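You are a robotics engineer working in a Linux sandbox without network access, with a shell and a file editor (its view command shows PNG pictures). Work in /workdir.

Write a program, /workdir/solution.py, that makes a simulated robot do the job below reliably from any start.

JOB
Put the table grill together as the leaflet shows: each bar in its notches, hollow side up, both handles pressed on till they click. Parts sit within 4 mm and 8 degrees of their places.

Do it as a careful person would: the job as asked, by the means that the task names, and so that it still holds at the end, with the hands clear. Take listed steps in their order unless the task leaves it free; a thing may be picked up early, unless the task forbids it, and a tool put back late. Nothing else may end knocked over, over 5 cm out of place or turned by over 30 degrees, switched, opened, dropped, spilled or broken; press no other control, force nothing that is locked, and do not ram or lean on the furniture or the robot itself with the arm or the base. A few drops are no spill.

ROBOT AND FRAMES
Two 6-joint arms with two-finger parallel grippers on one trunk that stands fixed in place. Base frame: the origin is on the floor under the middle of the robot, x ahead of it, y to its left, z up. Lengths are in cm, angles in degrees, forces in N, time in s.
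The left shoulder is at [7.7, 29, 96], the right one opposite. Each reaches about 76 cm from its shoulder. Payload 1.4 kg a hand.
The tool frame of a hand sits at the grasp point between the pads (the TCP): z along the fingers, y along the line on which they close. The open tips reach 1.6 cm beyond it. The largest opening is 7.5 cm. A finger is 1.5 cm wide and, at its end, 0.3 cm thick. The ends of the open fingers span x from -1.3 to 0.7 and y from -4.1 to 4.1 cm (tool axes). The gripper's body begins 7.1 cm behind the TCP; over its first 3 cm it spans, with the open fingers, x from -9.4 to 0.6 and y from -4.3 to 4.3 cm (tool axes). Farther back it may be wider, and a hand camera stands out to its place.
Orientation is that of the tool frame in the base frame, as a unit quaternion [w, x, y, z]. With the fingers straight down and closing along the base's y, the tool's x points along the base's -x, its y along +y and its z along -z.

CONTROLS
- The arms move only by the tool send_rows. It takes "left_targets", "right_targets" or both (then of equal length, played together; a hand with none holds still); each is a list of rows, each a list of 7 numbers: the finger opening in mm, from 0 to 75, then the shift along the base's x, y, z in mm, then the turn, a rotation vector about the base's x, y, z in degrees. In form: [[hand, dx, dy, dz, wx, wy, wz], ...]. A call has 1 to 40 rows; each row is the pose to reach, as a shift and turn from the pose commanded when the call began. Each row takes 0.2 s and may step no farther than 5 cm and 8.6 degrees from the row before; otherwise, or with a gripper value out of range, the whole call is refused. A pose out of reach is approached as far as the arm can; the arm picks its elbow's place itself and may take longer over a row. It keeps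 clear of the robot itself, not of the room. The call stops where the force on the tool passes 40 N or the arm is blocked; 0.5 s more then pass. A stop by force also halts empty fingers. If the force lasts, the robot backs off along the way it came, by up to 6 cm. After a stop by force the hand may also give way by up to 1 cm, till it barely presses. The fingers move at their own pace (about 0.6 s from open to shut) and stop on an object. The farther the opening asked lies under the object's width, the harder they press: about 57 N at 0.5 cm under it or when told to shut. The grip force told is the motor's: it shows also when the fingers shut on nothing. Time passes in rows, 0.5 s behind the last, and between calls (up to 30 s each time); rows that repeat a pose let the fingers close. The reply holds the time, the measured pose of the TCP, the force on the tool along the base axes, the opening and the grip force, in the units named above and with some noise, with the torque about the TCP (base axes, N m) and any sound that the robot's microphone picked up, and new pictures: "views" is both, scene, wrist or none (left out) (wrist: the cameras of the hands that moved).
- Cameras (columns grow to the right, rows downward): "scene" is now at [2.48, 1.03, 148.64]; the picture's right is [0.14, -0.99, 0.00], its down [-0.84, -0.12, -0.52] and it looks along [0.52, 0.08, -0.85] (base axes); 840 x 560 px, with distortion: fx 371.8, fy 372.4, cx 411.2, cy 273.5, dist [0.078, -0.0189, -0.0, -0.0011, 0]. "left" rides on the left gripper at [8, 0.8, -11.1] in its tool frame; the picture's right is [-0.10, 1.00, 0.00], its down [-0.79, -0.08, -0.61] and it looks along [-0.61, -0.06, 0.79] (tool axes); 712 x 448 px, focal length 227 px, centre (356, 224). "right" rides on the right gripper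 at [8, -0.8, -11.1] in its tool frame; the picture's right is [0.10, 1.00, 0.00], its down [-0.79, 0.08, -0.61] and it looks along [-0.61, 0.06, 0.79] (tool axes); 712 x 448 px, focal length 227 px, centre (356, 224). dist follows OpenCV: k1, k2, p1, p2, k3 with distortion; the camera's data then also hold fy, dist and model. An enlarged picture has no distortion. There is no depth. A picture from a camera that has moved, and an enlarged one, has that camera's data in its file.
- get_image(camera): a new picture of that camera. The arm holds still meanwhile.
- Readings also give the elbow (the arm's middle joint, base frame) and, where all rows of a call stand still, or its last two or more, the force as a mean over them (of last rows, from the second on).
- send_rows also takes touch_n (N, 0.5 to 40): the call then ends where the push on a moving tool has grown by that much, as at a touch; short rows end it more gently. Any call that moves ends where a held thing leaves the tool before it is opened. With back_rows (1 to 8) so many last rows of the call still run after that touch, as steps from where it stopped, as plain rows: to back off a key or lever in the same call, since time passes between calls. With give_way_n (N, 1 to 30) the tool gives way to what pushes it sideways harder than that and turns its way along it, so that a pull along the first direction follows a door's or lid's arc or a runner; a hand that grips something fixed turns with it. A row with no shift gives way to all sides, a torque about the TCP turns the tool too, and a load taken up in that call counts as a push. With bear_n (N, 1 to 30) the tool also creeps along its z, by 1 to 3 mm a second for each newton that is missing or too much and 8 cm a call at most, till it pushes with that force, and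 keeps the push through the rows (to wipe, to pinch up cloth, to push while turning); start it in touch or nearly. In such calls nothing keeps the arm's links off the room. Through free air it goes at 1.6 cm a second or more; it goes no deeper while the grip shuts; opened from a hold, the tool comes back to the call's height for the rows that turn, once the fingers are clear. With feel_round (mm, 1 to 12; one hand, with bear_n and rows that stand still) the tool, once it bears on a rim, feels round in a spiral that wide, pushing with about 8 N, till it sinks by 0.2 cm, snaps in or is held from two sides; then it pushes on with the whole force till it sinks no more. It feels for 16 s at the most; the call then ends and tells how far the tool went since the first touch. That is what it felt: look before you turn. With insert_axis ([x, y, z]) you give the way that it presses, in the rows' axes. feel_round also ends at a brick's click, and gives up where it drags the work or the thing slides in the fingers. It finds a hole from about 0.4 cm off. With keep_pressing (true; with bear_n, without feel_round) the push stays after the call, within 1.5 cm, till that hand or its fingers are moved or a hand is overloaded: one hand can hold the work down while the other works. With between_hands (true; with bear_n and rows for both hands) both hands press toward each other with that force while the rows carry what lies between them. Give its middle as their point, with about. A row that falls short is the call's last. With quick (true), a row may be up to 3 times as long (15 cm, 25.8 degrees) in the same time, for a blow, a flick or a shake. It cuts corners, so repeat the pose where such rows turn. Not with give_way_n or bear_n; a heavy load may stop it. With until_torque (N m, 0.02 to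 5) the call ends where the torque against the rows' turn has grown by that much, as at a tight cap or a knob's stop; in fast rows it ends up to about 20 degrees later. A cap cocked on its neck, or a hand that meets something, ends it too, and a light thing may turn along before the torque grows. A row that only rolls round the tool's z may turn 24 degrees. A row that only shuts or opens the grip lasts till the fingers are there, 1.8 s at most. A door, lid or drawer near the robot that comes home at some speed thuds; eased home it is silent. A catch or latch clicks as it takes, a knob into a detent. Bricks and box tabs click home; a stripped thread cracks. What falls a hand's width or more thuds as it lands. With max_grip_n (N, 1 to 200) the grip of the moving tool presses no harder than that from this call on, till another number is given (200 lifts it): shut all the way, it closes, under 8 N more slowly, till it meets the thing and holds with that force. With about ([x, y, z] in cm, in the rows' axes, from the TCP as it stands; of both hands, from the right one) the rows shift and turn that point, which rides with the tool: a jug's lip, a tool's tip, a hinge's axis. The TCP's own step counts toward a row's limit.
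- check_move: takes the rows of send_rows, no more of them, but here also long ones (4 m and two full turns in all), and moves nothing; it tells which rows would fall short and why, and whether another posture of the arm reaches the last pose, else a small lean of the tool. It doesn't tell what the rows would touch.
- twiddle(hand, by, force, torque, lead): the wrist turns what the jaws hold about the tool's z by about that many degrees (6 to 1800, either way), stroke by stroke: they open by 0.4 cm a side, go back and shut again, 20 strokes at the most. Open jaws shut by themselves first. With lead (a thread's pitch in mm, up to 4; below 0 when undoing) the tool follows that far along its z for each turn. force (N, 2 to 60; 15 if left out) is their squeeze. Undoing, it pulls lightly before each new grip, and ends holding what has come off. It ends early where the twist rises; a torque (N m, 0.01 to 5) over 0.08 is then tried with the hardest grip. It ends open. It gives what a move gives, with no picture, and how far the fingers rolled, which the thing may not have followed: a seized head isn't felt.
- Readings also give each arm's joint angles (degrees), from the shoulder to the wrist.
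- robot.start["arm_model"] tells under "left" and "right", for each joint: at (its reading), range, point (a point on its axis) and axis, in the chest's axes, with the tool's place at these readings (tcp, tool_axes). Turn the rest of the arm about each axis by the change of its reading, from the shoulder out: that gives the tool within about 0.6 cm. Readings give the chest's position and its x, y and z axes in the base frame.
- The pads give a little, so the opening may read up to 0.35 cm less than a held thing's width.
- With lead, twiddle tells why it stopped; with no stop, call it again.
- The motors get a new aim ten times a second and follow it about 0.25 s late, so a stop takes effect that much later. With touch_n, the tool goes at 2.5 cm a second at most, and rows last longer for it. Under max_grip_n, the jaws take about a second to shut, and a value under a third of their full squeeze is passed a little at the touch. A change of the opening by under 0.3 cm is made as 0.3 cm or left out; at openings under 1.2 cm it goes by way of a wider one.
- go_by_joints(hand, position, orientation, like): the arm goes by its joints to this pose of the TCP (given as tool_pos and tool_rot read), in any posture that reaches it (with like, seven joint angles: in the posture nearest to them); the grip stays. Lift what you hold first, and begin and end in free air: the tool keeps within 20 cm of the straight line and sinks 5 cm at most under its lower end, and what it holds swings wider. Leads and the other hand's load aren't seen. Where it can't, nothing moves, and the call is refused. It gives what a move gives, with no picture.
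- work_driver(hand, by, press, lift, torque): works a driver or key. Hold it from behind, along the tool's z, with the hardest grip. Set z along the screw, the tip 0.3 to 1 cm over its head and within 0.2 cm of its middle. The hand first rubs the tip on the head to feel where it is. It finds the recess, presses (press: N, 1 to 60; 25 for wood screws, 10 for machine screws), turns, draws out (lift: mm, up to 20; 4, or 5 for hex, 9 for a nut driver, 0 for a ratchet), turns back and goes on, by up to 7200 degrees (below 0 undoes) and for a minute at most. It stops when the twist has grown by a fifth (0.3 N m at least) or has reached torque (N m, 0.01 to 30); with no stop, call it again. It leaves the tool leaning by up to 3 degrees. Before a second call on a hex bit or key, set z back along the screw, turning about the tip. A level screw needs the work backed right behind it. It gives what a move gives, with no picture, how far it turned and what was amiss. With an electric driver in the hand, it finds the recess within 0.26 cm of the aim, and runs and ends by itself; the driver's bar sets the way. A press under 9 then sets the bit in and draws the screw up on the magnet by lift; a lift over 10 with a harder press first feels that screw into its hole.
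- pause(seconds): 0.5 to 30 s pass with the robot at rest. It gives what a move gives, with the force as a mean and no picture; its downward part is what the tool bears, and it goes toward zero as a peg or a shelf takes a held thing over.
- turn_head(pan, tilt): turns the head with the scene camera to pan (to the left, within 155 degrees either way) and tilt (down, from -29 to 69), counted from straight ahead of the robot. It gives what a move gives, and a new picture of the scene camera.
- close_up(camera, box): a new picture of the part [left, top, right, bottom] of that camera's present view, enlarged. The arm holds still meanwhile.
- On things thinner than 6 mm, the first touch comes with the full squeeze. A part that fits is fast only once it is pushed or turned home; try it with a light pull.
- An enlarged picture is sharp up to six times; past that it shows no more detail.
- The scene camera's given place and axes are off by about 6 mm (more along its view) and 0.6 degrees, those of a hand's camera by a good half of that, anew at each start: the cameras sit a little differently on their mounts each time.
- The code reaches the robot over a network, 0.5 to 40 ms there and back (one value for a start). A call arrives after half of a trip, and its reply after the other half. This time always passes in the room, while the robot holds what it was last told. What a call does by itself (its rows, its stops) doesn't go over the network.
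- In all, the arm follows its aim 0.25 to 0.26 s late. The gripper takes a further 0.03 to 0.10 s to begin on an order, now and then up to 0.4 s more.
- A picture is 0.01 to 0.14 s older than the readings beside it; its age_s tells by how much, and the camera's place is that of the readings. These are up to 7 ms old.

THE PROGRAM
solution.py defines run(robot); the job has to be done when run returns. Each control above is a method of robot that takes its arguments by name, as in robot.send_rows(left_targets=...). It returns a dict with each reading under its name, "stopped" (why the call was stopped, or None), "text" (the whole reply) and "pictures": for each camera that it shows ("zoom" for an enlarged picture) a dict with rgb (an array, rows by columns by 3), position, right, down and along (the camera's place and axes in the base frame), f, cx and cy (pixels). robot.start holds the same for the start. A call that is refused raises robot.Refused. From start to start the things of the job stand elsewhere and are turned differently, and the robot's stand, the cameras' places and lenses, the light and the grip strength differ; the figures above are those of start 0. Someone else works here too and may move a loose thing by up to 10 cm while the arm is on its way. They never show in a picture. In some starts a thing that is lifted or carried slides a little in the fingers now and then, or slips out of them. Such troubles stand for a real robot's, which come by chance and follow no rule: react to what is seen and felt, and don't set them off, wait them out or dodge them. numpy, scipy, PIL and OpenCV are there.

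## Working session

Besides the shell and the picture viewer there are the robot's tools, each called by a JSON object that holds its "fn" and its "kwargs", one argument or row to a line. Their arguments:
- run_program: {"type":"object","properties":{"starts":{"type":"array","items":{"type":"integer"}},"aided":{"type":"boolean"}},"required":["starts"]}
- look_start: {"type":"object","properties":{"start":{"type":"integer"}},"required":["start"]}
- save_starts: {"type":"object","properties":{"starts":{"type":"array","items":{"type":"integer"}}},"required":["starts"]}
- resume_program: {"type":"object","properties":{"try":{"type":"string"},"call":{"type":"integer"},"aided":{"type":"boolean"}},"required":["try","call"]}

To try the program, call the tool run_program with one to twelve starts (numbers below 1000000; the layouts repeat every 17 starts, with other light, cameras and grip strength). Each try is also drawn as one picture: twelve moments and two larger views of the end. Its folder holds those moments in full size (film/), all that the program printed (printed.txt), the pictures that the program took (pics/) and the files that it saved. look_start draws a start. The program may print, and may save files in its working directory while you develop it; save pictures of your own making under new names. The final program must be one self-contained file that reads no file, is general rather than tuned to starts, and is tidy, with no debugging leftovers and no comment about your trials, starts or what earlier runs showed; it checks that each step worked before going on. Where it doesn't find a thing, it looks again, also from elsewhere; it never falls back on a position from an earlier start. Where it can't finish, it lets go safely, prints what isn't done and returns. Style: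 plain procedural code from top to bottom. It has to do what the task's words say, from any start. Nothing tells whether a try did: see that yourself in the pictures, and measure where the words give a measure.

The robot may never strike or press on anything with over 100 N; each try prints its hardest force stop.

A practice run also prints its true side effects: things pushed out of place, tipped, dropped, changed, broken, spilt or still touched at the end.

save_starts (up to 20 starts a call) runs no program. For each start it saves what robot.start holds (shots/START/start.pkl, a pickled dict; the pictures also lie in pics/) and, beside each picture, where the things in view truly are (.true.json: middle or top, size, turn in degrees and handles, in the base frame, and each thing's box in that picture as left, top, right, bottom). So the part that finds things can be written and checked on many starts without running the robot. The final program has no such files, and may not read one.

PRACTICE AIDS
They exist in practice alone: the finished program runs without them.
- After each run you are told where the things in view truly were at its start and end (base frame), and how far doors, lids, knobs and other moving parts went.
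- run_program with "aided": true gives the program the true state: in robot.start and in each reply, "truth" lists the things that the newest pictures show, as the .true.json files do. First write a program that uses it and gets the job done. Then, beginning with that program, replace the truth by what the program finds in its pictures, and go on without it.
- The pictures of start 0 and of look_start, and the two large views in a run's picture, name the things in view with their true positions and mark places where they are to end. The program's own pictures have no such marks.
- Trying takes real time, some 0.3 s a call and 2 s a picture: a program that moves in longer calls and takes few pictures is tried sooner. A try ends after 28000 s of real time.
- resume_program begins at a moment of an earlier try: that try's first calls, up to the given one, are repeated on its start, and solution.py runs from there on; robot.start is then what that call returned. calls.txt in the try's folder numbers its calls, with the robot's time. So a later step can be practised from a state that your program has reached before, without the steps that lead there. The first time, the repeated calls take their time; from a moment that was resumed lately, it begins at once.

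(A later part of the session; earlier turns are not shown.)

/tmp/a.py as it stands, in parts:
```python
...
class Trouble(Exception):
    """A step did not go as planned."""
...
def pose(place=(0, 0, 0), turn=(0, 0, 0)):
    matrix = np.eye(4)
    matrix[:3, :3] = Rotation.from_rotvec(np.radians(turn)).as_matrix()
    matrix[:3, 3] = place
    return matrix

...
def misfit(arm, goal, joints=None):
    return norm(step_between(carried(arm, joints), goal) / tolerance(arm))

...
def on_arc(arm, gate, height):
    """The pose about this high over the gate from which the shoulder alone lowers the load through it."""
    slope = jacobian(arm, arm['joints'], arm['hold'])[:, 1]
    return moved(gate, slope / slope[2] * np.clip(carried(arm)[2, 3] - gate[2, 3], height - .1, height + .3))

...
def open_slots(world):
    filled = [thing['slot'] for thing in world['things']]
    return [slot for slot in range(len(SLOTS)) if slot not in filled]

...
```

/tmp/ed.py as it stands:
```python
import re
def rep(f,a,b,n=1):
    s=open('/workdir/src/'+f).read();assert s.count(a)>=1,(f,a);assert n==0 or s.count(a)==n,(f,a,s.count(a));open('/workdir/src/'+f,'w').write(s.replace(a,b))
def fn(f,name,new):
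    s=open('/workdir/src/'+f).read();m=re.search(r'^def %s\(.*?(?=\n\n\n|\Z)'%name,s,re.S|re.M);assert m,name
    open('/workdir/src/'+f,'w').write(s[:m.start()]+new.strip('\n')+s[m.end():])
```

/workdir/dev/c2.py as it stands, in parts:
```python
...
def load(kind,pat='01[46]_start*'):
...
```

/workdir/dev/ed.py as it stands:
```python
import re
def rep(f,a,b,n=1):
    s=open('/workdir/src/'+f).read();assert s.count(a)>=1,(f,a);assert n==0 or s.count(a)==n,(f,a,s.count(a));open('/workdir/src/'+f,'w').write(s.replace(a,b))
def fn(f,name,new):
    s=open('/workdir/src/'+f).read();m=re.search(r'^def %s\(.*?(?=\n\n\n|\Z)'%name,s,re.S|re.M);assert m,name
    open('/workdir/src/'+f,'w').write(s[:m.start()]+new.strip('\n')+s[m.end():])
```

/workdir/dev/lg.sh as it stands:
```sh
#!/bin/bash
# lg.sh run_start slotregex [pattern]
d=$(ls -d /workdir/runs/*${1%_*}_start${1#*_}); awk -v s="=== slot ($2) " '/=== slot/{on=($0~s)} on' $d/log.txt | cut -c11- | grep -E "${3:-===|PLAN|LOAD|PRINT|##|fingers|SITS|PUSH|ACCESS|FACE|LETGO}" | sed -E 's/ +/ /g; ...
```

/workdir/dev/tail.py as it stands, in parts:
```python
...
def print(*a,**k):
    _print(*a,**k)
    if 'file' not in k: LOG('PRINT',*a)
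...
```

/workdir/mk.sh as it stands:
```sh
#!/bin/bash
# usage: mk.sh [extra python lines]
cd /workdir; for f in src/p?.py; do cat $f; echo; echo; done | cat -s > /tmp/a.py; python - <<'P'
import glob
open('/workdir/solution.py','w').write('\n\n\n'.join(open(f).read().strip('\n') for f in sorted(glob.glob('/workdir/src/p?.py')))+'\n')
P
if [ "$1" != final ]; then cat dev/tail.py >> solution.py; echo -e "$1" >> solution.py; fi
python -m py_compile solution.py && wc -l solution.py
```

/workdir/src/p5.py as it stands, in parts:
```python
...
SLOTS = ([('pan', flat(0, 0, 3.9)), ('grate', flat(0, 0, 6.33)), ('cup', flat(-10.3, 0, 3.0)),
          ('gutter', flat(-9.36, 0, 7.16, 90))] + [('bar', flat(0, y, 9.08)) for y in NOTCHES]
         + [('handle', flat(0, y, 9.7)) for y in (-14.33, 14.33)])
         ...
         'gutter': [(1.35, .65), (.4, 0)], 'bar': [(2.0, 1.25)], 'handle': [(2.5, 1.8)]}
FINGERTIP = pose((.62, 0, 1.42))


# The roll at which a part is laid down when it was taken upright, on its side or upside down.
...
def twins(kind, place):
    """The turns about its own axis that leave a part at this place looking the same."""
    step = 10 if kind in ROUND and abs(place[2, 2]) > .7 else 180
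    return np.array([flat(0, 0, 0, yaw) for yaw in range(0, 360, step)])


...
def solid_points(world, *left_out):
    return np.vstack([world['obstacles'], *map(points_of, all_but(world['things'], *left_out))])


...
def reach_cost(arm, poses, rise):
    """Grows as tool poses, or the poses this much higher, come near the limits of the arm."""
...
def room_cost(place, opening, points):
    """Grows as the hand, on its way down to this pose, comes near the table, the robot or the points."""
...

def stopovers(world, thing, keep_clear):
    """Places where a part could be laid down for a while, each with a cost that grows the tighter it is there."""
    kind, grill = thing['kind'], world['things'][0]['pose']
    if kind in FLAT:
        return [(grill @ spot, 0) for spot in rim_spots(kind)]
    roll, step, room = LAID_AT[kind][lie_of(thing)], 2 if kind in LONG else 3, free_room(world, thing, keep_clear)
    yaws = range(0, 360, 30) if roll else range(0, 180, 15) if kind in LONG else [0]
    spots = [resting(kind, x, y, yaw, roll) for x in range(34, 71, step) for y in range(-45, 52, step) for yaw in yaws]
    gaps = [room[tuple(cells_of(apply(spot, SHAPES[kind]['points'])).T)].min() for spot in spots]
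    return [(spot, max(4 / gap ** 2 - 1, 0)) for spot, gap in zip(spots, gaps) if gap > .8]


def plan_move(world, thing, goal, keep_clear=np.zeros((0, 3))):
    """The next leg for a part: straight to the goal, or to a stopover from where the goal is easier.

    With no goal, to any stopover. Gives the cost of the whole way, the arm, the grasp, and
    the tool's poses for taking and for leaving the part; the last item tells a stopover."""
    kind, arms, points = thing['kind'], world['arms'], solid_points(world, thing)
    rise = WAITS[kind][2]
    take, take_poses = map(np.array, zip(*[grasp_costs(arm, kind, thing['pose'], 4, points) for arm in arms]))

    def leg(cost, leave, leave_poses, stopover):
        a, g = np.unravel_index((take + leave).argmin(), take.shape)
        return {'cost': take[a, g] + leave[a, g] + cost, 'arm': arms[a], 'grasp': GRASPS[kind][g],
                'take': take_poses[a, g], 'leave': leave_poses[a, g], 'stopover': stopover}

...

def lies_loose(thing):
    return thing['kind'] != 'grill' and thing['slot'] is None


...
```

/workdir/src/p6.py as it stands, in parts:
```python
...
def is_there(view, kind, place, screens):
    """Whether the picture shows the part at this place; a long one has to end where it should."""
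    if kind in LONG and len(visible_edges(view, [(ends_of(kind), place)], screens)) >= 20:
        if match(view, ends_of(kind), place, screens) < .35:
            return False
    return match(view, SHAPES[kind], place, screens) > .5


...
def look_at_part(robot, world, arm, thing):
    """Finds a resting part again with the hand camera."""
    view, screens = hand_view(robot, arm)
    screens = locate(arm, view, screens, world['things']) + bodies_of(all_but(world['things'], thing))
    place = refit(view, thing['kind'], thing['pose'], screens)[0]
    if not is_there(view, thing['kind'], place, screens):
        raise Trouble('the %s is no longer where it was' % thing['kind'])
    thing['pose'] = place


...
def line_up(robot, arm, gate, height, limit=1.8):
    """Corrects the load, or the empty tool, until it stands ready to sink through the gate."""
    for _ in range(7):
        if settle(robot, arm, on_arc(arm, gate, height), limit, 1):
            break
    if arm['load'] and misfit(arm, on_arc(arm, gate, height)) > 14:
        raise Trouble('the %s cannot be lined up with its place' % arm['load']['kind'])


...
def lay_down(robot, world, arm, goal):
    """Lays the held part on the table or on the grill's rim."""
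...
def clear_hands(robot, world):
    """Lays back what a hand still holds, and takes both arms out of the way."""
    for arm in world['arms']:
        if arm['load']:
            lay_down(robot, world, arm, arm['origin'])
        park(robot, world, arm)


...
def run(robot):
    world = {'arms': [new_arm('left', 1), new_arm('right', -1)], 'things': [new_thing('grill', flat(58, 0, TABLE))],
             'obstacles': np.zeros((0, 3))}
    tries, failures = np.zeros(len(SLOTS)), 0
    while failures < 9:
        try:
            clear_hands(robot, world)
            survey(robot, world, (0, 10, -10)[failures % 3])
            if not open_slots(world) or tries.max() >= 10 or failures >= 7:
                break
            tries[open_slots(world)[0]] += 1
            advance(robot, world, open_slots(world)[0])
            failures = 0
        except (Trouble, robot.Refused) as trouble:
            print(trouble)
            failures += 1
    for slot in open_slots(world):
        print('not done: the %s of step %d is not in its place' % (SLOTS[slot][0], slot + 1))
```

```bash
cd /workdir; cp -r src src_old7; cat > /tmp/e.py <<'E'
exec(open('/workdir/dev/ed.py').read())
rep('p6.py',"""    if not is_there(view, thing['kind'], place, screens):
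        raise Trouble('the %s is no longer where it was'""","""    if norm((place - thing['pose'])[:2, 3]) > 1 or not is_there(view, thing['kind'], place, screens):
        raise Trouble('the %s is no longer where it was'""")
rep('p6.py',"""    if arm['load'] and misfit(arm, on_arc(arm, gate, height)) > 14:
        raise Trouble('the %s cannot be lined up with its place' % arm['load']['kind'])""",
"""    if misfit(arm, on_arc(arm, gate, height)) > 14:
        raise Trouble('the %s hand cannot be lined up' % arm['name'])""")
rep('p6.py','''    """Lays back what a hand still holds, and takes both arms out of the way."""''','''    """Lays down what a hand still holds, and takes both arms out of the way."""''')
rep('p6.py',"lay_down(robot, world, arm, arm['origin'])","lay_down(robot, world, arm, spot_for_load(world, arm))")
rep('p5.py',"def stopovers(world, thing, keep_clear):","def stopovers(world, thing, keep_clear=NO_POINTS):")
rep('p5.py',"def plan_move(world, thing, goal, keep_clear=np.zeros((0, 3))):","def plan_move(world, thing, goal, keep_clear=NO_POINTS):")
rep('p5.py',"FINGERTIP = pose((.62, 0, 1.42))\n","FINGERTIP = pose((.62, 0, 1.42))\nNO_POINTS = np.zeros((0, 3))\n")
rep('p6.py',"'obstacles': np.zeros((0, 3))}","'obstacles': NO_POINTS}")
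rep('p5.py','''def lies_loose(thing):''','''def spot_for_load(world, arm):
    """The easiest place to lay the held part down again, just as the hand holds it."""
    thing, points = arm['load'], solid_points(world, arm['load'])
    thing['pose'] = arm['origin']
    spots, costs = map(np.array, zip((arm['origin'], 2), *[(spot @ twin, tight) for spot, tight in stopovers(world, thing)
                                                           for twin in twins(thing['kind'], spot)[::SKIP]]))
    tools = spots @ inv(arm['hold'])
    costs = costs + np.where(tools[:, 2, 2] < -.25, reach_cost(arm, tools, 3), np.inf)
    return spots[min([0, *np.argsort(costs)[:150]],
                     key=lambda index: costs[index] + room_cost(tools[index], arm['grasp']['release'], points))]


def lies_loose(thing):''')
E
python /tmp/e.py; cat dev/base.py; cat dev/sim.py | head -50
```

```text
import pickle,glob,sys,numpy as np
exec(''.join(open(f).read()+'\n' for f in sorted(glob.glob('/workdir/src/p?.py'))))
np.set_printoptions(precision=2,suppress=True,linewidth=200)
def shp(items,gap): return [(SHAPES[n] if n!='x' else hand_shape(round(gap,1),False),p) for n,p in items]
def frames(pat):
    for f in sorted(glob.glob('/workdir/runs/%s/f[0-9]*.pkl'%pat)):
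        p,F,T=pickle.load(open(f,'rb'));yield f[14:-4],p,F,T
def sub(kind,keep):
    s=SHAPES[kind];return {**s,**{k:s[k][keep] for k in ('points','along','normal','normal2','smooth')}}
# planner-only simulation: parts are teleported, the travel paths are checked
exec(open('/workdir/dev/base.py').read())
import time,copy
from multiprocessing import Pool
LOGS=[]
def drive(robot,arm,path,free=True):
    P=np.array(path);arm['path']=P;arm['joints']=P[-1]
_rt=route;RT=[]
def route(arm,goal,level,points):
    r=_rt(arm,goal,level,points);RT.append((r[0],level));return r
def go(world,arm,goal,tag):
    RT.clear();approach(None,world,arm,goal);g,l=max(RT,key=first);miss=step_between(true_pose(arm),goal)
    pts=solid_points(world,arm['load']);B=[(hand_shape(arm['opening']),np.eye(4))]+([(SHAPES[arm['load']['kind']],arm['hold'])] if arm['load'] else [])
    allgap=min(gap_to(s,true_pose(arm,q)@p,pts) for q in arm['path'][3:] for s,p in B)
    body=min(np.r_[99,(lambda c:c[abs(c[:,1])<20,0])(apply(true_pose(arm,q),hand_shape(7.5)['corners']))].min() for q in arm['path'])
    if g<2 or norm(miss[:3])>.5 or allgap<.3 or body<BODY_FRONT: LOGS.append('!%s gap %.1f miss %.1f all %.1f body %.1f'%(tag,g,norm(miss[:3]),allgap,body))
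    return l
def inspect(robot,world,thing): return True
def move(robot,world,thing,leg,slot):
    arm,k=leg['arm'],thing['kind'];goal=leg['leave']@inv(leg['grasp']['pose']);arm['opening']=leg['grasp']['opening']
    go(world,arm,drawn_back(raised(leg['take'],5),2),k+'-near');arm.update(load=thing,hold=inv(leg['grasp']['pose']),grasp=leg['grasp'],joints=joints_for(arm,leg['take'])[0],opening=round(leg['grasp']['width'],1))
    d=way_out(world,arm);arm['joints']=within_limits(joints_for(arm,raised(d[-1] if d else leg['take'],2.5))[0])
    l=go(world,arm,(raised(goal,2.5) if leg['stopover'] else moved(goal,world['things'][0]['pose'][:3,:3]@WAITS[k]))@inv(arm['hold']),k+'-carry')
    let_go(arm);thing['pose']=goal;arm['joints']=within_limits(joints_for(arm,raised(leg['leave'],3 if leg['stopover'] else WAITS[k][2]+1))[0])
    if not leg['stopover']: thing['slot']=slot
    LOGS.append('%s%s%s%.0f/%d'%(k[:3],arm['name'][0].upper(),'>' if leg['stopover'] else '',leg['cost'],l-TABLE));go(world,arm,true_pose(arm,PARKED),k+'-park')
def pull_nearer(robot,world,thing,way):
    thing['pose']=moved(thing['pose'],(way['path'][-1]-way['path'][0])[:3,3]*(1,1,0));LOGS.append('PULL%.0f'%way['cost'])
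def simulate(W):
    LOGS.clear();W['arms']=[new_arm('left',1),new_arm('right',-1)];tries=np.zeros(12);t=time.time()
    try:
        while open_slots(W):
            s=open_slots(W)[0];tries[s]+=1
            if tries[s]>9: raise Trouble('loop')
            advance(None,W,s)
    except Trouble as e: LOGS.append('FAIL '+str(e))
    return ' '.join(LOGS)+' %.0fs'%(time.time()-t)
calibrate=lambda robot,world,arm: arm.update(lost=False)
park=lambda *a: None
def one(f): return f[14:-9]+' '+simulate(pickle.load(open(f,'rb')))
if __name__=='__main__':
    for r in Pool(2).imap(one,sorted(glob.glob('/workdir/runs/%s/w005.pkl'%sys.argv[1]))): print(r,flush=True)
```

```bash
cd /workdir; cat > /tmp/e.py <<'E'
exec(open('/workdir/dev/ed.py').read())
fn('p5.py','spot_for_load','''def spot_for_load(world, arm):
    """The easiest place to lay the held part down again, just as the hand holds it."""
    thing, points = arm['load'], solid_points(world, arm['load'])
    thing['pose'] = arm['origin']
    spots = [(spot @ twin, tight) for spot, tight in stopovers(world, thing) for twin in twins(thing['kind'], spot)]
    spots, costs = map(np.array, zip((arm['origin'], 2), *spots))
    tools = spots @ inv(arm['hold'])
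    costs = costs + np.where(tools[:, 2, 2] < -.25, reach_cost(arm, tools, 3), np.inf)
    return spots[min([0, *np.argsort(costs)[:300]],
                     key=lambda index: costs[index] + room_cost(tools[index], arm['grasp']['release'], points))]
''')
E
python /tmp/e.py; cat > dev/t_spot.py <<'E'
exec(open('/workdir/dev/base.py').read())
import time
for f in sorted(glob.glob('/workdir/runs/%s/w*.pkl'%sys.argv[1])):
    W=pickle.load(open(f,'rb'))
    s=open_slots(W)[0];k=SLOTS[s][0];goal=W['things'][0]['pose']@SLOTS[s][1]
    T=[t for t in W['things'] if t['kind']==k and lies_loose(t)]
    if not T: continue
    t=T[0];leg=plan_move(W,t,goal)
    if not np.isfinite(leg['cost']): continue
    arm=leg['arm'];t['pose']=leg['take']@inv(leg['grasp']['pose'])
    arm.update(load=t,grasp=leg['grasp'],hold=pose((.3,0,.3),(0,4,0))@inv(leg['grasp']['pose']),origin=t['pose'])
    t0=time.time();sp=spot_for_load(W,arm);tl=sp@inv(arm['hold'])
    print(f[14:],k,arm['name'],t['pose'][:3,3],sp[:3,3],'%.1f %.1f'%(reach_cost(arm,tl,3),room_cost(tl,arm['grasp']['release'],solid_points(W,t))),'%.1fs'%(time.time()-t0))
E
python dev/t_spot.py 030_start35;python dev/t_spot.py 030_start38
```

```text
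030_start35/w005.pkl pan left [61.55 40.49 73.95] [53.48 14.19 84.5 ] 0.0 0.0 0.4s
030_start35/w053.pkl grate right [ 65.6  -22.04  74.  ] [55.86  4.27 84.5 ] 0.1 0.1 0.4s
030_start35/w080.pkl grate left [53.75  4.6  84.56] [55.5  14.27 84.5 ] 0.0 0.0 0.4s
030_start35/w109.pkl cup left [41.75  2.81 74.  ] [55. 42. 74.] 0.0 0.0 0.5s
030_start35/w144.pkl gutter left [35.08  4.83 73.99] [36. 13. 74.] 0.0 0.0 0.9s
030_start35/w181.pkl bar right [ 40.63 -17.94  73.98] [ 62. -25.  74.] 0.0 0.0 0.7s
030_start35/w212.pkl bar left [ 40.64 -17.95  73.98] [58. 43. 74.] 0.0 0.0 0.9s
030_start38/w005.pkl pan left [66.83 51.37 73.97] [56.61 18.95 84.5 ] 0.0 0.0 0.3s
030_start38/w054.pkl grate right [ 74.  -18.7  74. ] [57.23  6.96 84.5 ] 0.1 0.1 0.4s
030_start38/w081.pkl grate left [57.49  7.02 84.51] [56.67 18.96 84.5 ] 0.0 0.0 0.4s
030_start38/w113.pkl cup left [44.88  3.68 74.  ] [46. 18. 74.] 0.0 0.0 0.6s
030_start38/w143.pkl gutter left [37.84 11.48 73.98] [42. 15. 74.] 0.0 0.0 0.9s
030_start38/w215.pkl bar left [45.42 -4.85 73.99] [46.  5. 74.] 0.0 0.0 0.9s
030_start38/w242.pkl bar left [45.42 -4.85 73.99] [60. 51. 74.] 0.0 0.0 0.9s
030_start38/w273.pkl bar left [45.43 -4.86 73.99] [42. 13. 74.] 0.0 0.0 0.8s
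030_start38/w286.pkl bar left [45.7   0.5  73.99] [44.  9. 74.] 0.0 0.0 0.9s
030_start38/w317.pkl bar left [45.88  0.55 73.99] [44.  9. 74.] 0.0 0.0 0.9s
030_start38/w348.pkl bar left [50.36 35.47 73.98] [58. 37. 74.] 0.0 0.0 1.0s
030_start38/w381.pkl bar left [44.3  49.44 73.99] [58. 35. 74.] 0.0 0.0 1.0s
030_start38/w412.pkl bar left [44.28 49.43 73.99] [56. 37. 74.] 0.0 0.0 0.9s
030_start38/w429.pkl bar left [44.12 49.19 73.99] [56. 35. 74.] 0.0 0.0 0.9s
030_start38/w463.pkl handle left [36.61 34.93 75.45] [40.   36.02 75.46] 0.0 0.0 0.7s
030_start38/w500.pkl handle left [36.61 34.95 75.45] [40.   33.02 75.46] 0.0 0.0 0.7s
```

```bash
cd /workdir; cat > dev/x_back.py <<'E'
_seen=set();_lw2=lower
def lower(robot,arm,goal,nudge,lm):
    k=arm['load']['kind']
    if k not in _seen:
        _seen.add(k);raise Trouble('TEST lay back '+k)
    return _lw2(robot,arm,goal,nudge,lm)
E
./mk.sh "$(cat dev/x_back.py)"
```

```text
1656 solution.py
```

{"fn": "run_program", "kwargs": {
  "starts": [35,30]
}}

```text
start 35: the program ran to its end; ended at 1256 s after 643 calls; force stops 0; side effects: none; picture: runs/031_start35/film.png
truly, at the start (base frame, cm): table grill middle [56.7, 10.3, 79.2], turned -88.0 degrees; ash pan middle [60.9, 40.4, 75.1], turned -85.0 degrees; coal grate middle [65.1, -22.0, 75.1], turned -68.0 degrees; grease cup middle [41.3, 2.7, 75.8], turned -82.0 degrees; grease gutter middle [34.6, 4.8, 74.8], turned -93.0 degrees; grill bar middle [42.5, 30.1, 75.0], turned -90.0 degrees; grill bar middle [43.2, 35.0, 75.0], turned -87.0 degrees; grill bar middle [42.4, 44.6, 75.0], turned 111.0 degrees; grill bar middle [42.2, -10.4, 75.0], turned -88.0 degrees; grill bar middle [40.2, -17.9, 75.0], turned -102.0 degrees;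 grill bar middle [43.5, -30.9, 75.0], turned 93.0 degrees; wooden handle middle [38.3, 22.1, 75.5], turned -87.0 degrees; wooden handle middle [40.8, 13.8, 75.5], turned 120.0 degrees; long mixer tube middle [40.0, -37.0, 77.7], turned -90.0 degrees; short mixer tube middle [38.0, -45.0, 76.5], turned -90.0 degrees
truly, at the end (base frame, cm): table grill middle [56.7, 10.3, 79.2], turned -88.0 degrees; ash pan middle [59.0, 10.4, 79.0], turned -88.0 degrees; coal grate middle [59.1, 10.4, 81.5], turned -87.0 degrees; grease cup middle [48.8, 10.0, 78.8], turned 37.0 degrees; grease gutter middle [49.8, 10.2, 82.0], turned -88.0 degrees; grill bar middle [58.9, 12.2, 84.1], turned -88.0 degrees; grill bar middle [58.7, 15.8, 84.1], turned -88.0 degrees; grill bar middle [58.6, 19.4, 84.1], turned 92.0 degrees; grill bar middle [59.1, 8.6, 84.1], turned -88.0 degrees; grill bar middle [59.1, 5.0, 84.1], turned -88.0 degrees; grill bar middle [59.2, 1.4, 84.1], turned 92.0 degrees; wooden handle middle [58.6, 24.7, 83.7], turned 131.0 degrees; wooden handle middle [59.7, -3.9, 83.7], turned -129.0 degrees; brass jet middle [38.0, -59.0, 75.1], turned -90.0 degrees; brass jet middle [38.0, -53.0, 75.1], turned -90.0 degrees; brass jet middle [38.0, -65.0, 75.1], turned -90.0 degrees
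TEST lay back pan
TEST lay back grate
TEST lay back cup
the cup is no longer where it was
TEST lay back gutter
TEST lay back bar
TEST lay back handle

start 30: the program ran to its end; ended at 1340 s after 689 calls; force stops 0; side effects: none; picture: runs/031_start30/film.png
truly, at the start (base frame, cm): table grill middle [60.0, 0.0, 79.2], turned -90.0 degrees; ash pan middle [65.6, 27.9, 75.1], turned -83.0 degrees; coal grate middle [77.3, -31.8, 75.1], turned 88.0 degrees; grease cup middle [54.3, -38.9, 75.8], turned 134.0 degrees; grease gutter middle [38.3, -4.1, 74.8], turned -96.0 degrees; grill bar middle [45.9, 20.0, 75.0], turned -86.0 degrees; grill bar middle [44.5, 28.0, 75.0], turned -98.0 degrees; grill bar middle [50.7, 41.5, 75.0], turned -92.0 degrees; grill bar middle [44.4, -20.3, 75.0], turned -87.0 degrees; grill bar middle [46.2, -24.7, 75.0], turned -88.0 degrees; grill bar middle [53.8, -31.0, 75.0], turned -90.0 degrees; wooden handle middle [45.1, -1.4, 75.5], turned -167.0 degrees; wooden handle middle [37.8, 12.3, 75.5], turned -130.0 degrees; long mixer tube middle [45.0, -47.0, 77.7], turned -90.0 degrees; short mixer tube middle [43.0, -55.0, 76.5], turned -90.0 degrees; brass jet middle [43.0, -63.0, 75.1], turned -90.0 degrees
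truly, at the end (base frame, cm): table grill middle [60.0, 0.0, 79.2], turned -90.0 degrees; ash pan middle [62.5, 0.1, 79.0], turned -90.0 degrees; coal grate middle [62.5, -0.1, 81.5], turned 90.0 degrees; grease cup middle [52.2, -0.1, 78.8], turned 122.0 degrees; grease gutter middle [53.3, -0.2, 82.0], turned -90.0 degrees; grill bar middle [62.3, 1.8, 84.1], turned -90.0 degrees; grill bar middle [62.3, 5.4, 84.1], turned -90.0 degrees; grill bar middle [62.3, 9.0, 84.1], turned -90.0 degrees; grill bar middle [62.4, -1.8, 84.1], turned -90.0 degrees; grill bar middle [62.3, -5.4, 84.1], turned -90.0 degrees; grill bar middle [62.3, -9.0, 84.1], turned -90.0 degrees; wooden handle middle [62.5, -14.3, 83.7], turned -113.0 degrees; wooden handle middle [62.5, 14.3, 83.7], turned 131.0 degrees; short mixer tube middle [43.0, -55.0, 76.5], turned -90.0 degrees; brass jet middle [43.0, -63.0, 75.1], turned -90.0 degrees; brass jet middle [43.0, -69.0, 75.1], turned -90.0 degrees
TEST lay back pan
TEST lay back grate
TEST lay back cup
TEST lay back gutter
TEST lay back bar
TEST lay back handle
```

```bash
cd /workdir; ./mk.sh
```

```text
1651 solution.py
```

{"fn": "run_program", "kwargs": {
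  "starts": [43,44,45,46,47,48,49,50]
}}

```text
start 43: the program ran to its end; ended at 946 s after 492 calls; force stops 0; side effects: none; picture: runs/032_start43/film.png
truly, at the start (base frame, cm): table grill middle [55.1, 5.0, 79.2], turned -90.0 degrees; ash pan middle [61.3, 36.9, 75.1], turned -79.0 degrees; coal grate middle [69.1, -23.7, 75.1], turned -173.0 degrees; grease cup middle [38.8, 2.9, 75.8], turned -156.0 degrees; grease gutter middle [31.2, 0.6, 74.8], turned -89.0 degrees; grill bar middle [41.5, 24.5, 75.0], turned -90.0 degrees; grill bar middle [39.3, 28.1, 75.0], turned -90.0 degrees; grill bar middle [40.2, 35.5, 75.0], turned -68.0 degrees; grill bar middle [41.7, -14.8, 75.0], turned -97.0 degrees; grill bar middle [39.4, -20.3, 75.0], turned -94.0 degrees; grill bar middle [41.8, -29.6, 75.0], turned -81.0 degrees; wooden handle middle [41.7, 20.1, 75.5], turned -173.0 degrees; wooden handle middle [39.0, 12.6, 75.5], turned -156.0 degrees; long mixer tube middle [40.0, -42.0, 77.7], turned -90.0 degrees
truly, at the end (base frame, cm): table grill middle [55.1, 5.0, 79.2], turned -90.0 degrees; ash pan middle [57.5, 4.9, 79.0], turned -90.0 degrees; coal grate middle [57.5, 4.9, 81.5], turned -90.0 degrees; grease cup middle [47.1, 5.1, 78.8], turned -72.0 degrees; grease gutter middle [48.2, 5.0, 82.0], turned -89.0 degrees; grill bar middle [57.3, 6.8, 84.1], turned -90.0 degrees; grill bar middle [57.3, 10.4, 84.1], turned -90.0 degrees; grill bar middle [57.3, 14.0, 84.1], turned -90.0 degrees; grill bar middle [57.3, 3.2, 84.1], turned -90.0 degrees; grill bar middle [57.3, -0.4, 84.1], turned -90.0 degrees; grill bar middle [57.4, -4.0, 84.1], turned -90.0 degrees; wooden handle middle [57.5, 19.3, 83.7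], turned 140.0 degrees; wooden handle middle [57.5, -9.3, 83.7], turned -84.0 degrees; brass jet middle [38.0, -58.0, 75.1], turned -90.0 degrees; brass jet middle [38.0, -64.0, 75.1], turned -90.0 degrees; short mixer tube middle [38.0, -50.0, 76.5], turned -90.0 degrees

start 44: the program ran to its end; ended at 978 s after 512 calls; force stops 0; side effects: none; picture: runs/032_start44/film.png
truly, at the start (base frame, cm): table grill middle [59.6, -3.5, 79.2], turned -91.0 degrees; ash pan middle [66.5, 26.0, 75.1], turned -91.0 degrees; coal grate middle [76.3, -32.9, 75.1], turned -6.0 degrees; grease cup middle [44.5, -4.0, 75.8], turned 44.0 degrees; grease gutter middle [37.2, 0.7, 74.8], turned -97.0 degrees; grill bar middle [48.9, 33.6, 75.0], turned -77.0 degrees; grill bar middle [45.4, 19.9, 75.0], turned -91.0 degrees; grill bar middle [48.8, 24.6, 75.0], turned -85.0 degrees; grill bar middle [49.8, -25.2, 75.0], turned -87.0 degrees; grill bar middle [46.5, -29.5, 75.0], turned -90.0 degrees; grill bar middle [48.8, -38.0, 75.0], turned -82.0 degrees; wooden handle middle [43.3, 15.3, 75.5], turned -29.0 degrees; wooden handle middle [41.0, -16.5, 75.5], turned 162.0 degrees; long mixer tube middle [45.0, -52.0, 77.7], turned -90.0 degrees
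truly, at the end (base frame, cm): table grill middle [59.6, -3.5, 79.2], turned -91.0 degrees; ash pan middle [62.0, -3.6, 79.0], turned -92.0 degrees; coal grate middle [62.0, -3.5, 81.5], turned -92.0 degrees; grease cup middle [51.7, -3.4, 78.8], turned 20.0 degrees; grease gutter middle [52.8, -3.4, 82.0], turned -92.0 degrees; grill bar middle [62.1, 5.4, 84.1], turned -91.0 degrees; grill bar middle [62.0, -1.8, 84.1], turned -91.0 degrees; grill bar middle [62.0, 1.8, 84.1], turned -91.0 degrees; grill bar middle [61.8, -5.4, 84.1], turned -91.0 degrees; grill bar middle [61.6, -12.6, 84.1], turned -91.0 degrees; grill bar middle [61.7, -9.0, 84.1], turned -91.0 degrees; wooden handle middle [62.4, 10.7, 83.7], turned 99.0 degrees; wooden handle middle [61.7, -17.9, 83.7], turned -131.0 degrees; short mixer tube middle [43.0, -60.0, 76.5], turned -90.0 degrees; long mixer tube middle [45.0, -52.0, 77.7], turned -90.0 degrees; brass jet middle [43.0, -68.0, 75.1], turned -90.0 degrees

start 45: the program ran to its end; ended at 896 s after 474 calls; force stops 0; side effects: none; picture: runs/032_start45/film.png
truly, at the start (base frame, cm): table grill middle [60.1, 5.0, 79.2], turned -90.0 degrees; ash pan middle [64.2, 33.3, 75.1], turned -89.0 degrees; coal grate middle [67.7, -25.1, 75.1], turned 86.0 degrees; grease cup middle [46.1, 9.6, 75.8], turned 180.0 degrees; grease gutter middle [40.2, 7.2, 74.8], turned -91.0 degrees; grill bar middle [46.7, 25.0, 75.0], turned -87.0 degrees; grill bar middle [46.4, 30.7, 75.0], turned -91.0 degrees; grill bar middle [46.5, 34.5, 75.0], turned -90.0 degrees; grill bar middle [45.5, -14.8, 75.0], turned -89.0 degrees; grill bar middle [46.3, -22.0, 75.0], turned -84.0 degrees; grill bar middle [45.2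, -30.7, 75.0], turned 67.0 degrees; wooden handle middle [51.6, 46.5, 75.5], turned -8.0 degrees; wooden handle middle [38.8, 44.4, 75.5], turned 106.0 degrees; long mixer tube middle [45.0, -42.0, 77.7], turned -90.0 degrees; short mixer tube middle [43.0, -50.0, 76.5], turned -90.0 degrees; long mixer tube middle [52.0, -47.0, 77.7], turned -90.0 degrees
truly, at the end (base frame, cm): table grill middle [60.1, 5.0, 79.2], turned -90.0 degrees; ash pan middle [62.5, 5.0, 79.0], turned -90.0 degrees; coal grate middle [62.5, 5.0, 81.5], turned 90.0 degrees; grease cup middle [52.1, 5.0, 78.8], turned -160.0 degrees; grease gutter middle [53.2, 5.1, 82.0], turned -90.0 degrees; grill bar middle [62.3, 6.8, 84.1], turned -90.0 degrees; grill bar middle [62.6, 10.4, 84.1], turned -90.0 degrees; grill bar middle [62.3, 14.0, 84.1], turned -90.0 degrees; grill bar middle [62.3, 3.2, 84.1], turned -90.0 degrees; grill bar middle [62.3, -0.4, 84.1], turned -90.0 degrees; grill bar middle [62.3, -4.0, 84.1], turned 90.0 degrees; wooden handle middle [62.5, 19.3, 83.7], turned 111.0 degrees; wooden handle middle [62.5, -9.3, 83.7], turned -122.0 degrees; brass jet middle [43.0, -58.0, 75.1], turned -90.0 degrees; short mixer tube middle [43.0, -50.0, 76.5], turned -90.0 degrees; brass jet middle [43.0, -64.0, 75.1], turned -90.0 degrees

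start 46: the program ran to its end; ended at 1073 s after 587 calls; force stops 0; side effects: none; picture: runs/032_start46/film.png
truly, at the start (base frame, cm): table grill middle [56.4, 4.8, 79.2], turned -94.0 degrees; ash pan middle [61.6, 33.7, 75.1], turned -94.0 degrees; coal grate middle [68.7, -30.1, 75.1], turned -80.0 degrees; grease cup middle [41.1, -10.3, 75.8], turned -82.0 degrees; grease gutter middle [31.6, 10.1, 74.8], turned 80.0 degrees; grill bar middle [41.5, 24.5, 75.0], turned -90.0 degrees; grill bar middle [42.5, 30.0, 75.0], turned -95.0 degrees; grill bar middle [40.4, 35.9, 75.0], turned -93.0 degrees; grill bar middle [48.5, -35.7, 75.0], turned 91.0 degrees; grill bar middle [43.4, -16.4, 75.0], turned -98.0 degrees; grill bar middle [43.2, -27.3, 75.0], turned -66.0 degrees; wooden handle middle [46.1, 45.2, 75.5], turned 53.0 degrees; wooden handle middle [41.0, 1.6, 75.5], turned -69.0 degrees; long mixer tube middle [40.0, -42.0, 77.7], turned -90.0 degrees; long mixer tube middle [47.0, -47.0, 77.7], turned -90.0 degrees; short mixer tube middle [38.0, -50.0, 76.5], turned -90.0 degrees
truly, at the end (base frame, cm): table grill middle [56.4, 4.8, 79.2], turned -94.0 degrees; ash pan middle [58.7, 4.7, 79.0], turned -94.0 degrees; coal grate middle [58.8, 4.8, 81.5], turned -94.0 degrees; grease cup middle [48.5, 5.4, 78.8], turned -19.0 degrees; grease gutter middle [49.6, 5.2, 82.0], turned 87.0 degrees; grill bar middle [58.7, 6.5, 84.1], turned -94.0 degrees; grill bar middle [59.0, 10.1, 84.1], turned -94.0 degrees; grill bar middle [59.6, 13.6, 84.1], turned -94.0 degrees; grill bar middle [58.1, -4.3, 84.1], turned 86.0 degrees; grill bar middle [58.6, 2.9, 84.1], turned -94.0 degrees; grill bar middle [58.4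, -0.7, 84.1], turned -94.0 degrees; wooden handle middle [59.7, 18.9, 83.7], turned 105.0 degrees; wooden handle middle [57.9, -9.6, 83.7], turned -120.0 degrees; short mixer tube middle [38.0, -50.0, 76.5], turned -90.0 degrees; brass jet middle [38.0, -58.0, 75.1], turned -90.0 degrees; brass jet middle [38.0, -64.0, 75.1], turned -90.0 degrees
the grate does not sit as it should
the bar does not go down into its place
the left hand cannot be lined up

start 47: the program ran to its end; ended at 999 s after 524 calls; force stops 0; side effects: none; picture: runs/032_start47/film.png
truly, at the start (base frame, cm): table grill middle [60.0, 0.0, 79.2], turned -90.0 degrees; ash pan middle [65.6, 27.9, 75.1], turned -83.0 degrees; coal grate middle [77.3, -31.8, 75.1], turned 88.0 degrees; grease cup middle [54.3, -38.9, 75.8], turned 134.0 degrees; grease gutter middle [38.3, -4.1, 74.8], turned -96.0 degrees; grill bar middle [45.9, 20.0, 75.0], turned -86.0 degrees; grill bar middle [44.5, 28.0, 75.0], turned -98.0 degrees; grill bar middle [50.7, 41.5, 75.0], turned -92.0 degrees; grill bar middle [44.4, -20.3, 75.0], turned -87.0 degrees; grill bar middle [46.2, -24.7, 75.0], turned -88.0 degrees; grill bar middle [53.8, -31.0, 75.0], turned -90.0 degrees; wooden handle middle [45.1, -1.4, 75.5], turned -167.0 degrees; wooden handle middle [37.8, 12.3, 75.5], turned -130.0 degrees; long mixer tube middle [45.0, -47.0, 77.7], turned -90.0 degrees
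truly, at the end (base frame, cm): table grill middle [60.0, 0.0, 79.2], turned -90.0 degrees; ash pan middle [62.5, 0.1, 79.0], turned -90.0 degrees; coal grate middle [62.6, 0.0, 81.5], turned 90.0 degrees; grease cup middle [52.1, -0.1, 78.8], turned 150.0 degrees; grease gutter middle [53.0, -0.3, 82.0], turned -90.0 degrees; grill bar middle [62.4, 1.8, 84.1], turned -90.0 degrees; grill bar middle [62.3, 5.4, 84.1], turned -90.0 degrees; grill bar middle [62.3, 9.0, 84.1], turned -90.0 degrees; grill bar middle [62.5, -1.8, 84.1], turned -90.0 degrees; grill bar middle [62.3, -5.4, 84.1], turned -90.0 degrees; grill bar middle [62.3, -9.0, 84.1], turned -90.0 degrees; wooden handle middle [62.5, -14.3, 83.7], turned -125.0 degrees; wooden handle middle [62.5, 14.3, 83.7], turned 131.0 degrees; short mixer tube middle [43.0, -55.0, 76.5], turned -90.0 degrees; brass jet middle [43.0, -63.0, 75.1], turned -90.0 degrees; brass jet middle [43.0, -69.0, 75.1], turned -90.0 degrees
the bar is no longer where it was

start 48: the program ran to its end; ended at 979 s after 520 calls; force stops 0; side effects: none; picture: runs/032_start48/film.png
truly, at the start (base frame, cm): table grill middle [59.5, 14.4, 79.2], turned -90.0 degrees; ash pan middle [67.5, 45.1, 75.1], turned -92.0 degrees; coal grate middle [77.8, -13.9, 75.1], turned 173.0 degrees; grease cup middle [44.8, 11.7, 75.8], turned 9.0 degrees; grease gutter middle [38.6, 15.1, 74.8], turned -91.0 degrees; grill bar middle [46.4, 53.1, 75.0], turned 117.0 degrees; grill bar middle [46.6, 40.1, 75.0], turned -86.0 degrees; grill bar middle [46.5, 44.5, 75.0], turned -90.0 degrees; grill bar middle [49.5, -5.8, 75.0], turned -91.0 degrees; grill bar middle [55.3, -14.1, 75.0], turned -89.0 degrees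; grill bar middle [53.4, -24.1, 75.0], turned -99.0 degrees; wooden handle middle [45.0, 33.7, 75.5], turned 174.0 degrees; wooden handle middle [39.7, 0.2, 75.5], turned 174.0 degrees; short mixer tube middle [43.0, -40.0, 76.5], turned -90.0 degrees; long mixer tube middle [45.0, -32.0, 77.7], turned -90.0 degrees; brass jet middle [43.0, -48.0, 75.1], turned -90.0 degrees
truly, at the end (base frame, cm): table grill middle [59.5, 14.4, 79.2], turned -90.0 degrees; ash pan middle [61.9, 14.4, 79.0], turned -89.0 degrees; coal grate middle [61.8, 14.4, 81.5], turned -89.0 degrees; grease cup middle [51.6, 14.4, 78.8], turned 24.0 degrees; grease gutter middle [52.7, 14.4, 82.0], turned -89.0 degrees; grill bar middle [61.7, 23.4, 84.1], turned 90.0 degrees; grill bar middle [61.7, 16.2, 84.1], turned -90.0 degrees; grill bar middle [61.7, 19.8, 84.1], turned -90.0 degrees; grill bar middle [61.8, 12.6, 84.1], turned -90.0 degrees; grill bar middle [61.8, 9.0, 84.1], turned 90.0 degrees; grill bar middle [62.0, 5.4, 84.1], turned -90.0 degrees; wooden handle middle [61.9, 28.7, 83.7], turned 130.0 degrees; wooden handle middle [62.1, 0.1, 83.7], turned -107.0 degrees; brass jet middle [43.0, -60.0, 75.1], turned -90.0 degrees; brass jet middle [43.0, -54.0, 75.1], turned -90.0 degrees; brass jet middle [43.0, -48.0, 75.1], turned -90.0 degrees
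the right arm stopped in row 15 (right hand): the arm was blocked; the commanded pose is now the measured one

start 49: the program ran to its end; ended at 938 s after 486 calls; force stops 0; side effects: none; picture: runs/032_start49/film.png
truly, at the start (base frame, cm): table grill middle [56.9, 4.4, 79.2], turned -90.0 degrees; ash pan middle [62.3, 34.1, 75.1], turned -89.0 degrees; coal grate middle [69.0, -29.7, 75.1], turned -178.0 degrees; grease cup middle [40.7, -6.9, 75.8], turned 102.0 degrees; grease gutter middle [31.6, 5.5, 74.8], turned -93.0 degrees; grill bar middle [41.5, 24.5, 75.0], turned -90.0 degrees; grill bar middle [44.9, 31.6, 75.0], turned -90.0 degrees; grill bar middle [43.9, 42.0, 75.0], turned 131.0 degrees; grill bar middle [39.1, -15.2, 75.0], turned -91.0 degrees; grill bar middle [43.7, -23.4, 75.0], turned -87.0 degrees; grill bar middle [40.6, -31.5, 75.0], turned -104.0 degrees; wooden handle middle [39.8, 14.5, 75.5], turned -77.0 degrees; wooden handle middle [39.5, 4.5, 75.5], turned -27.0 degrees; long mixer tube middle [40.0, -42.0, 77.7], turned -90.0 degrees
truly, at the end (base frame, cm): table grill middle [56.9, 4.4, 79.2], turned -90.0 degrees; ash pan middle [59.2, 4.5, 79.0], turned -90.0 degrees; coal grate middle [59.4, 4.5, 81.5], turned -90.0 degrees; grease cup middle [49.0, 4.4, 78.8], turned -178.0 degrees; grease gutter middle [50.0, 4.5, 82.0], turned -90.0 degrees; grill bar middle [59.2, 6.2, 84.1], turned -90.0 degrees; grill bar middle [59.2, 9.8, 84.1], turned -90.0 degrees; grill bar middle [59.1, 13.4, 84.1], turned 90.0 degrees; grill bar middle [59.2, 2.6, 84.1], turned -90.0 degrees; grill bar middle [59.2, -1.0, 84.1], turned -90.0 degrees; grill bar middle [59.2, -4.6, 84.1], turned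 -90.0 degrees; wooden handle middle [59.3, 18.7, 83.7], turned 100.0 degrees; wooden handle middle [59.4, -9.9, 83.7], turned -120.0 degrees; brass jet middle [38.0, -64.0, 75.1], turned -90.0 degrees; brass jet middle [38.0, -58.0, 75.1], turned -90.0 degrees; short mixer tube middle [38.0, -50.0, 76.5], turned -90.0 degrees
the fingers missed the gutter

start 50: the program ran to its end; ended at 814 s after 423 calls; force stops 0; side effects: none; picture: runs/032_start50/film.png
truly, at the start (base frame, cm): table grill middle [54.9, 9.3, 79.2], turned -89.0 degrees; ash pan middle [60.5, 43.4, 75.1], turned -97.0 degrees; coal grate middle [66.1, -24.9, 75.1], turned 34.0 degrees; grease cup middle [40.0, 16.5, 75.8], turned -66.0 degrees; grease gutter middle [31.4, 8.0, 74.8], turned -91.0 degrees; grill bar middle [44.4, 29.1, 75.0], turned -90.0 degrees; grill bar middle [39.3, 33.1, 75.0], turned -89.0 degrees; grill bar middle [42.2, 45.5, 75.0], turned -27.0 degrees; grill bar middle [41.5, -9.5, 75.0], turned -90.0 degrees; grill bar middle [39.9, -16.3, 75.0], turned -98.0 degrees; grill bar middle [40.4, -28.1, 75.0], turned 86.0 degrees; wooden handle middle [32.8, 39.8, 75.5], turned 178.0 degrees; wooden handle middle [39.3, -3.1, 75.5], turned 93.0 degrees; long mixer tube middle [40.0, -37.0, 77.7], turned -90.0 degrees; short mixer tube middle [38.0, -45.0, 76.5], turned -90.0 degrees; long mixer tube middle [47.0, -42.0, 77.7], turned -90.0 degrees
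truly, at the end (base frame, cm): table grill middle [54.9, 9.3, 79.2], turned -89.0 degrees; ash pan middle [57.4, 9.4, 79.0], turned -89.0 degrees; coal grate middle [57.4, 9.4, 81.5], turned 91.0 degrees; grease cup middle [47.0, 9.2, 78.8], turned -57.0 degrees; grease gutter middle [48.1, 9.3, 82.0], turned -88.0 degrees; grill bar middle [57.1, 11.2, 84.1], turned -89.0 degrees; grill bar middle [57.0, 14.8, 84.1], turned -89.0 degrees; grill bar middle [56.9, 18.4, 84.1], turned -89.0 degrees; grill bar middle [57.2, 7.6, 84.1], turned -89.0 degrees; grill bar middle [57.2, 4.0, 84.1], turned -89.0 degrees; grill bar middle [57.4, 0.4, 84.1], turned 91.0 degrees; wooden handle middle [57.0, 23.7, 83.7], turned 135.0 degrees; wooden handle middle [57.6, -4.9, 83.7], turned -91.0 degrees; brass jet middle [38.0, -59.0, 75.1], turned -90.0 degrees; brass jet middle [38.0, -53.0, 75.1], turned -90.0 degrees; brass jet middle [38.0, -65.0, 75.1], turned -90.0 degrees
the cup is no longer where it was
```

```bash
cd /workdir; grep -n "PRINT" runs/032_start4[689]/log.txt | cut -c1-160; dev/lg.sh 032_46 '1' '===|PLAN|LOAD|PRINT|##|fingers|SITS|PUSH|LOWER' | head -50
```

```text
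runs/032_start46/log.txt:128: 298  153 PRINT the grate does not sit as it should
runs/032_start46/log.txt:694:1304  720 PRINT the bar does not go down into its place
runs/032_start46/log.txt:805:1575  839 PRINT the left hand cannot be lined up
runs/032_start48/log.txt:821:1590  904 PRINT the right arm stopped in row 15 (right hand): the arm was blocked; the commanded pose is now the measured one
runs/032_start49/log.txt:251: 589  314 PRINT the fingers missed the gutter
=== slot 1 grate call 51
PLAN grate 4.4 right (69.0 -30.5 76.3 y10 t45 l0) (59.0 4.3 82.5 y-3 t45 l0) 
 fingers 0 4.77 59.1
 LOAD 62 est [11.78 -34.32 1.85] tilt 0 slid 0.1 0
 LOAD 65 est [-0.33 0.09 11.59] tilt 1 slid 0.7 1
 LOAD 67 est [0.02 0.05 10.72] tilt 0 slid 0.0 0
 PUSH 1.5 [59.49 4.29 81.09] [-0.5 -0.17 -0.69] 
 LOWER True grate [0. 0.] [-0.44 -0.18 0.06 -0.84 2.16 -0.53]
 fingers 7 6.95 0.1
 SITS False 80 grate est [-0.3 -0.15 6.52] tilt 0 0.78 0.78 0.78
PRINT the grate does not sit as it should
=== slot 1 grate call 88
PLAN grate 0.7 left (58.7 4.3 82.7 y-4 t42 l0) (59.1 4.4 82.5 y-3 t42 l0) 
 fingers 0 4.79 58.7
 LOAD 97 est [-0.44 0.02 8.89] tilt 2 slid 0.0 0
 LOAD 99 est [0.19 -0.15 13.58] tilt 1 slid 0.2 1
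 LOAD 102 est [0.25 -0.14 11.56] tilt 1 slid 0.0 0
 PUSH 1.5 [59.45 4.48 80.64] [-0.05 0.05 -0.07] 
 LOWER True grate [0. 0.] [-0.11 0.12 0.24 -0.16 0.67 -0.08]
 fingers 7 6.97 0.0
 SITS True 109 grate est [-0.12 0.1 6.52] tilt 0 0.74 0.74 0.74
```

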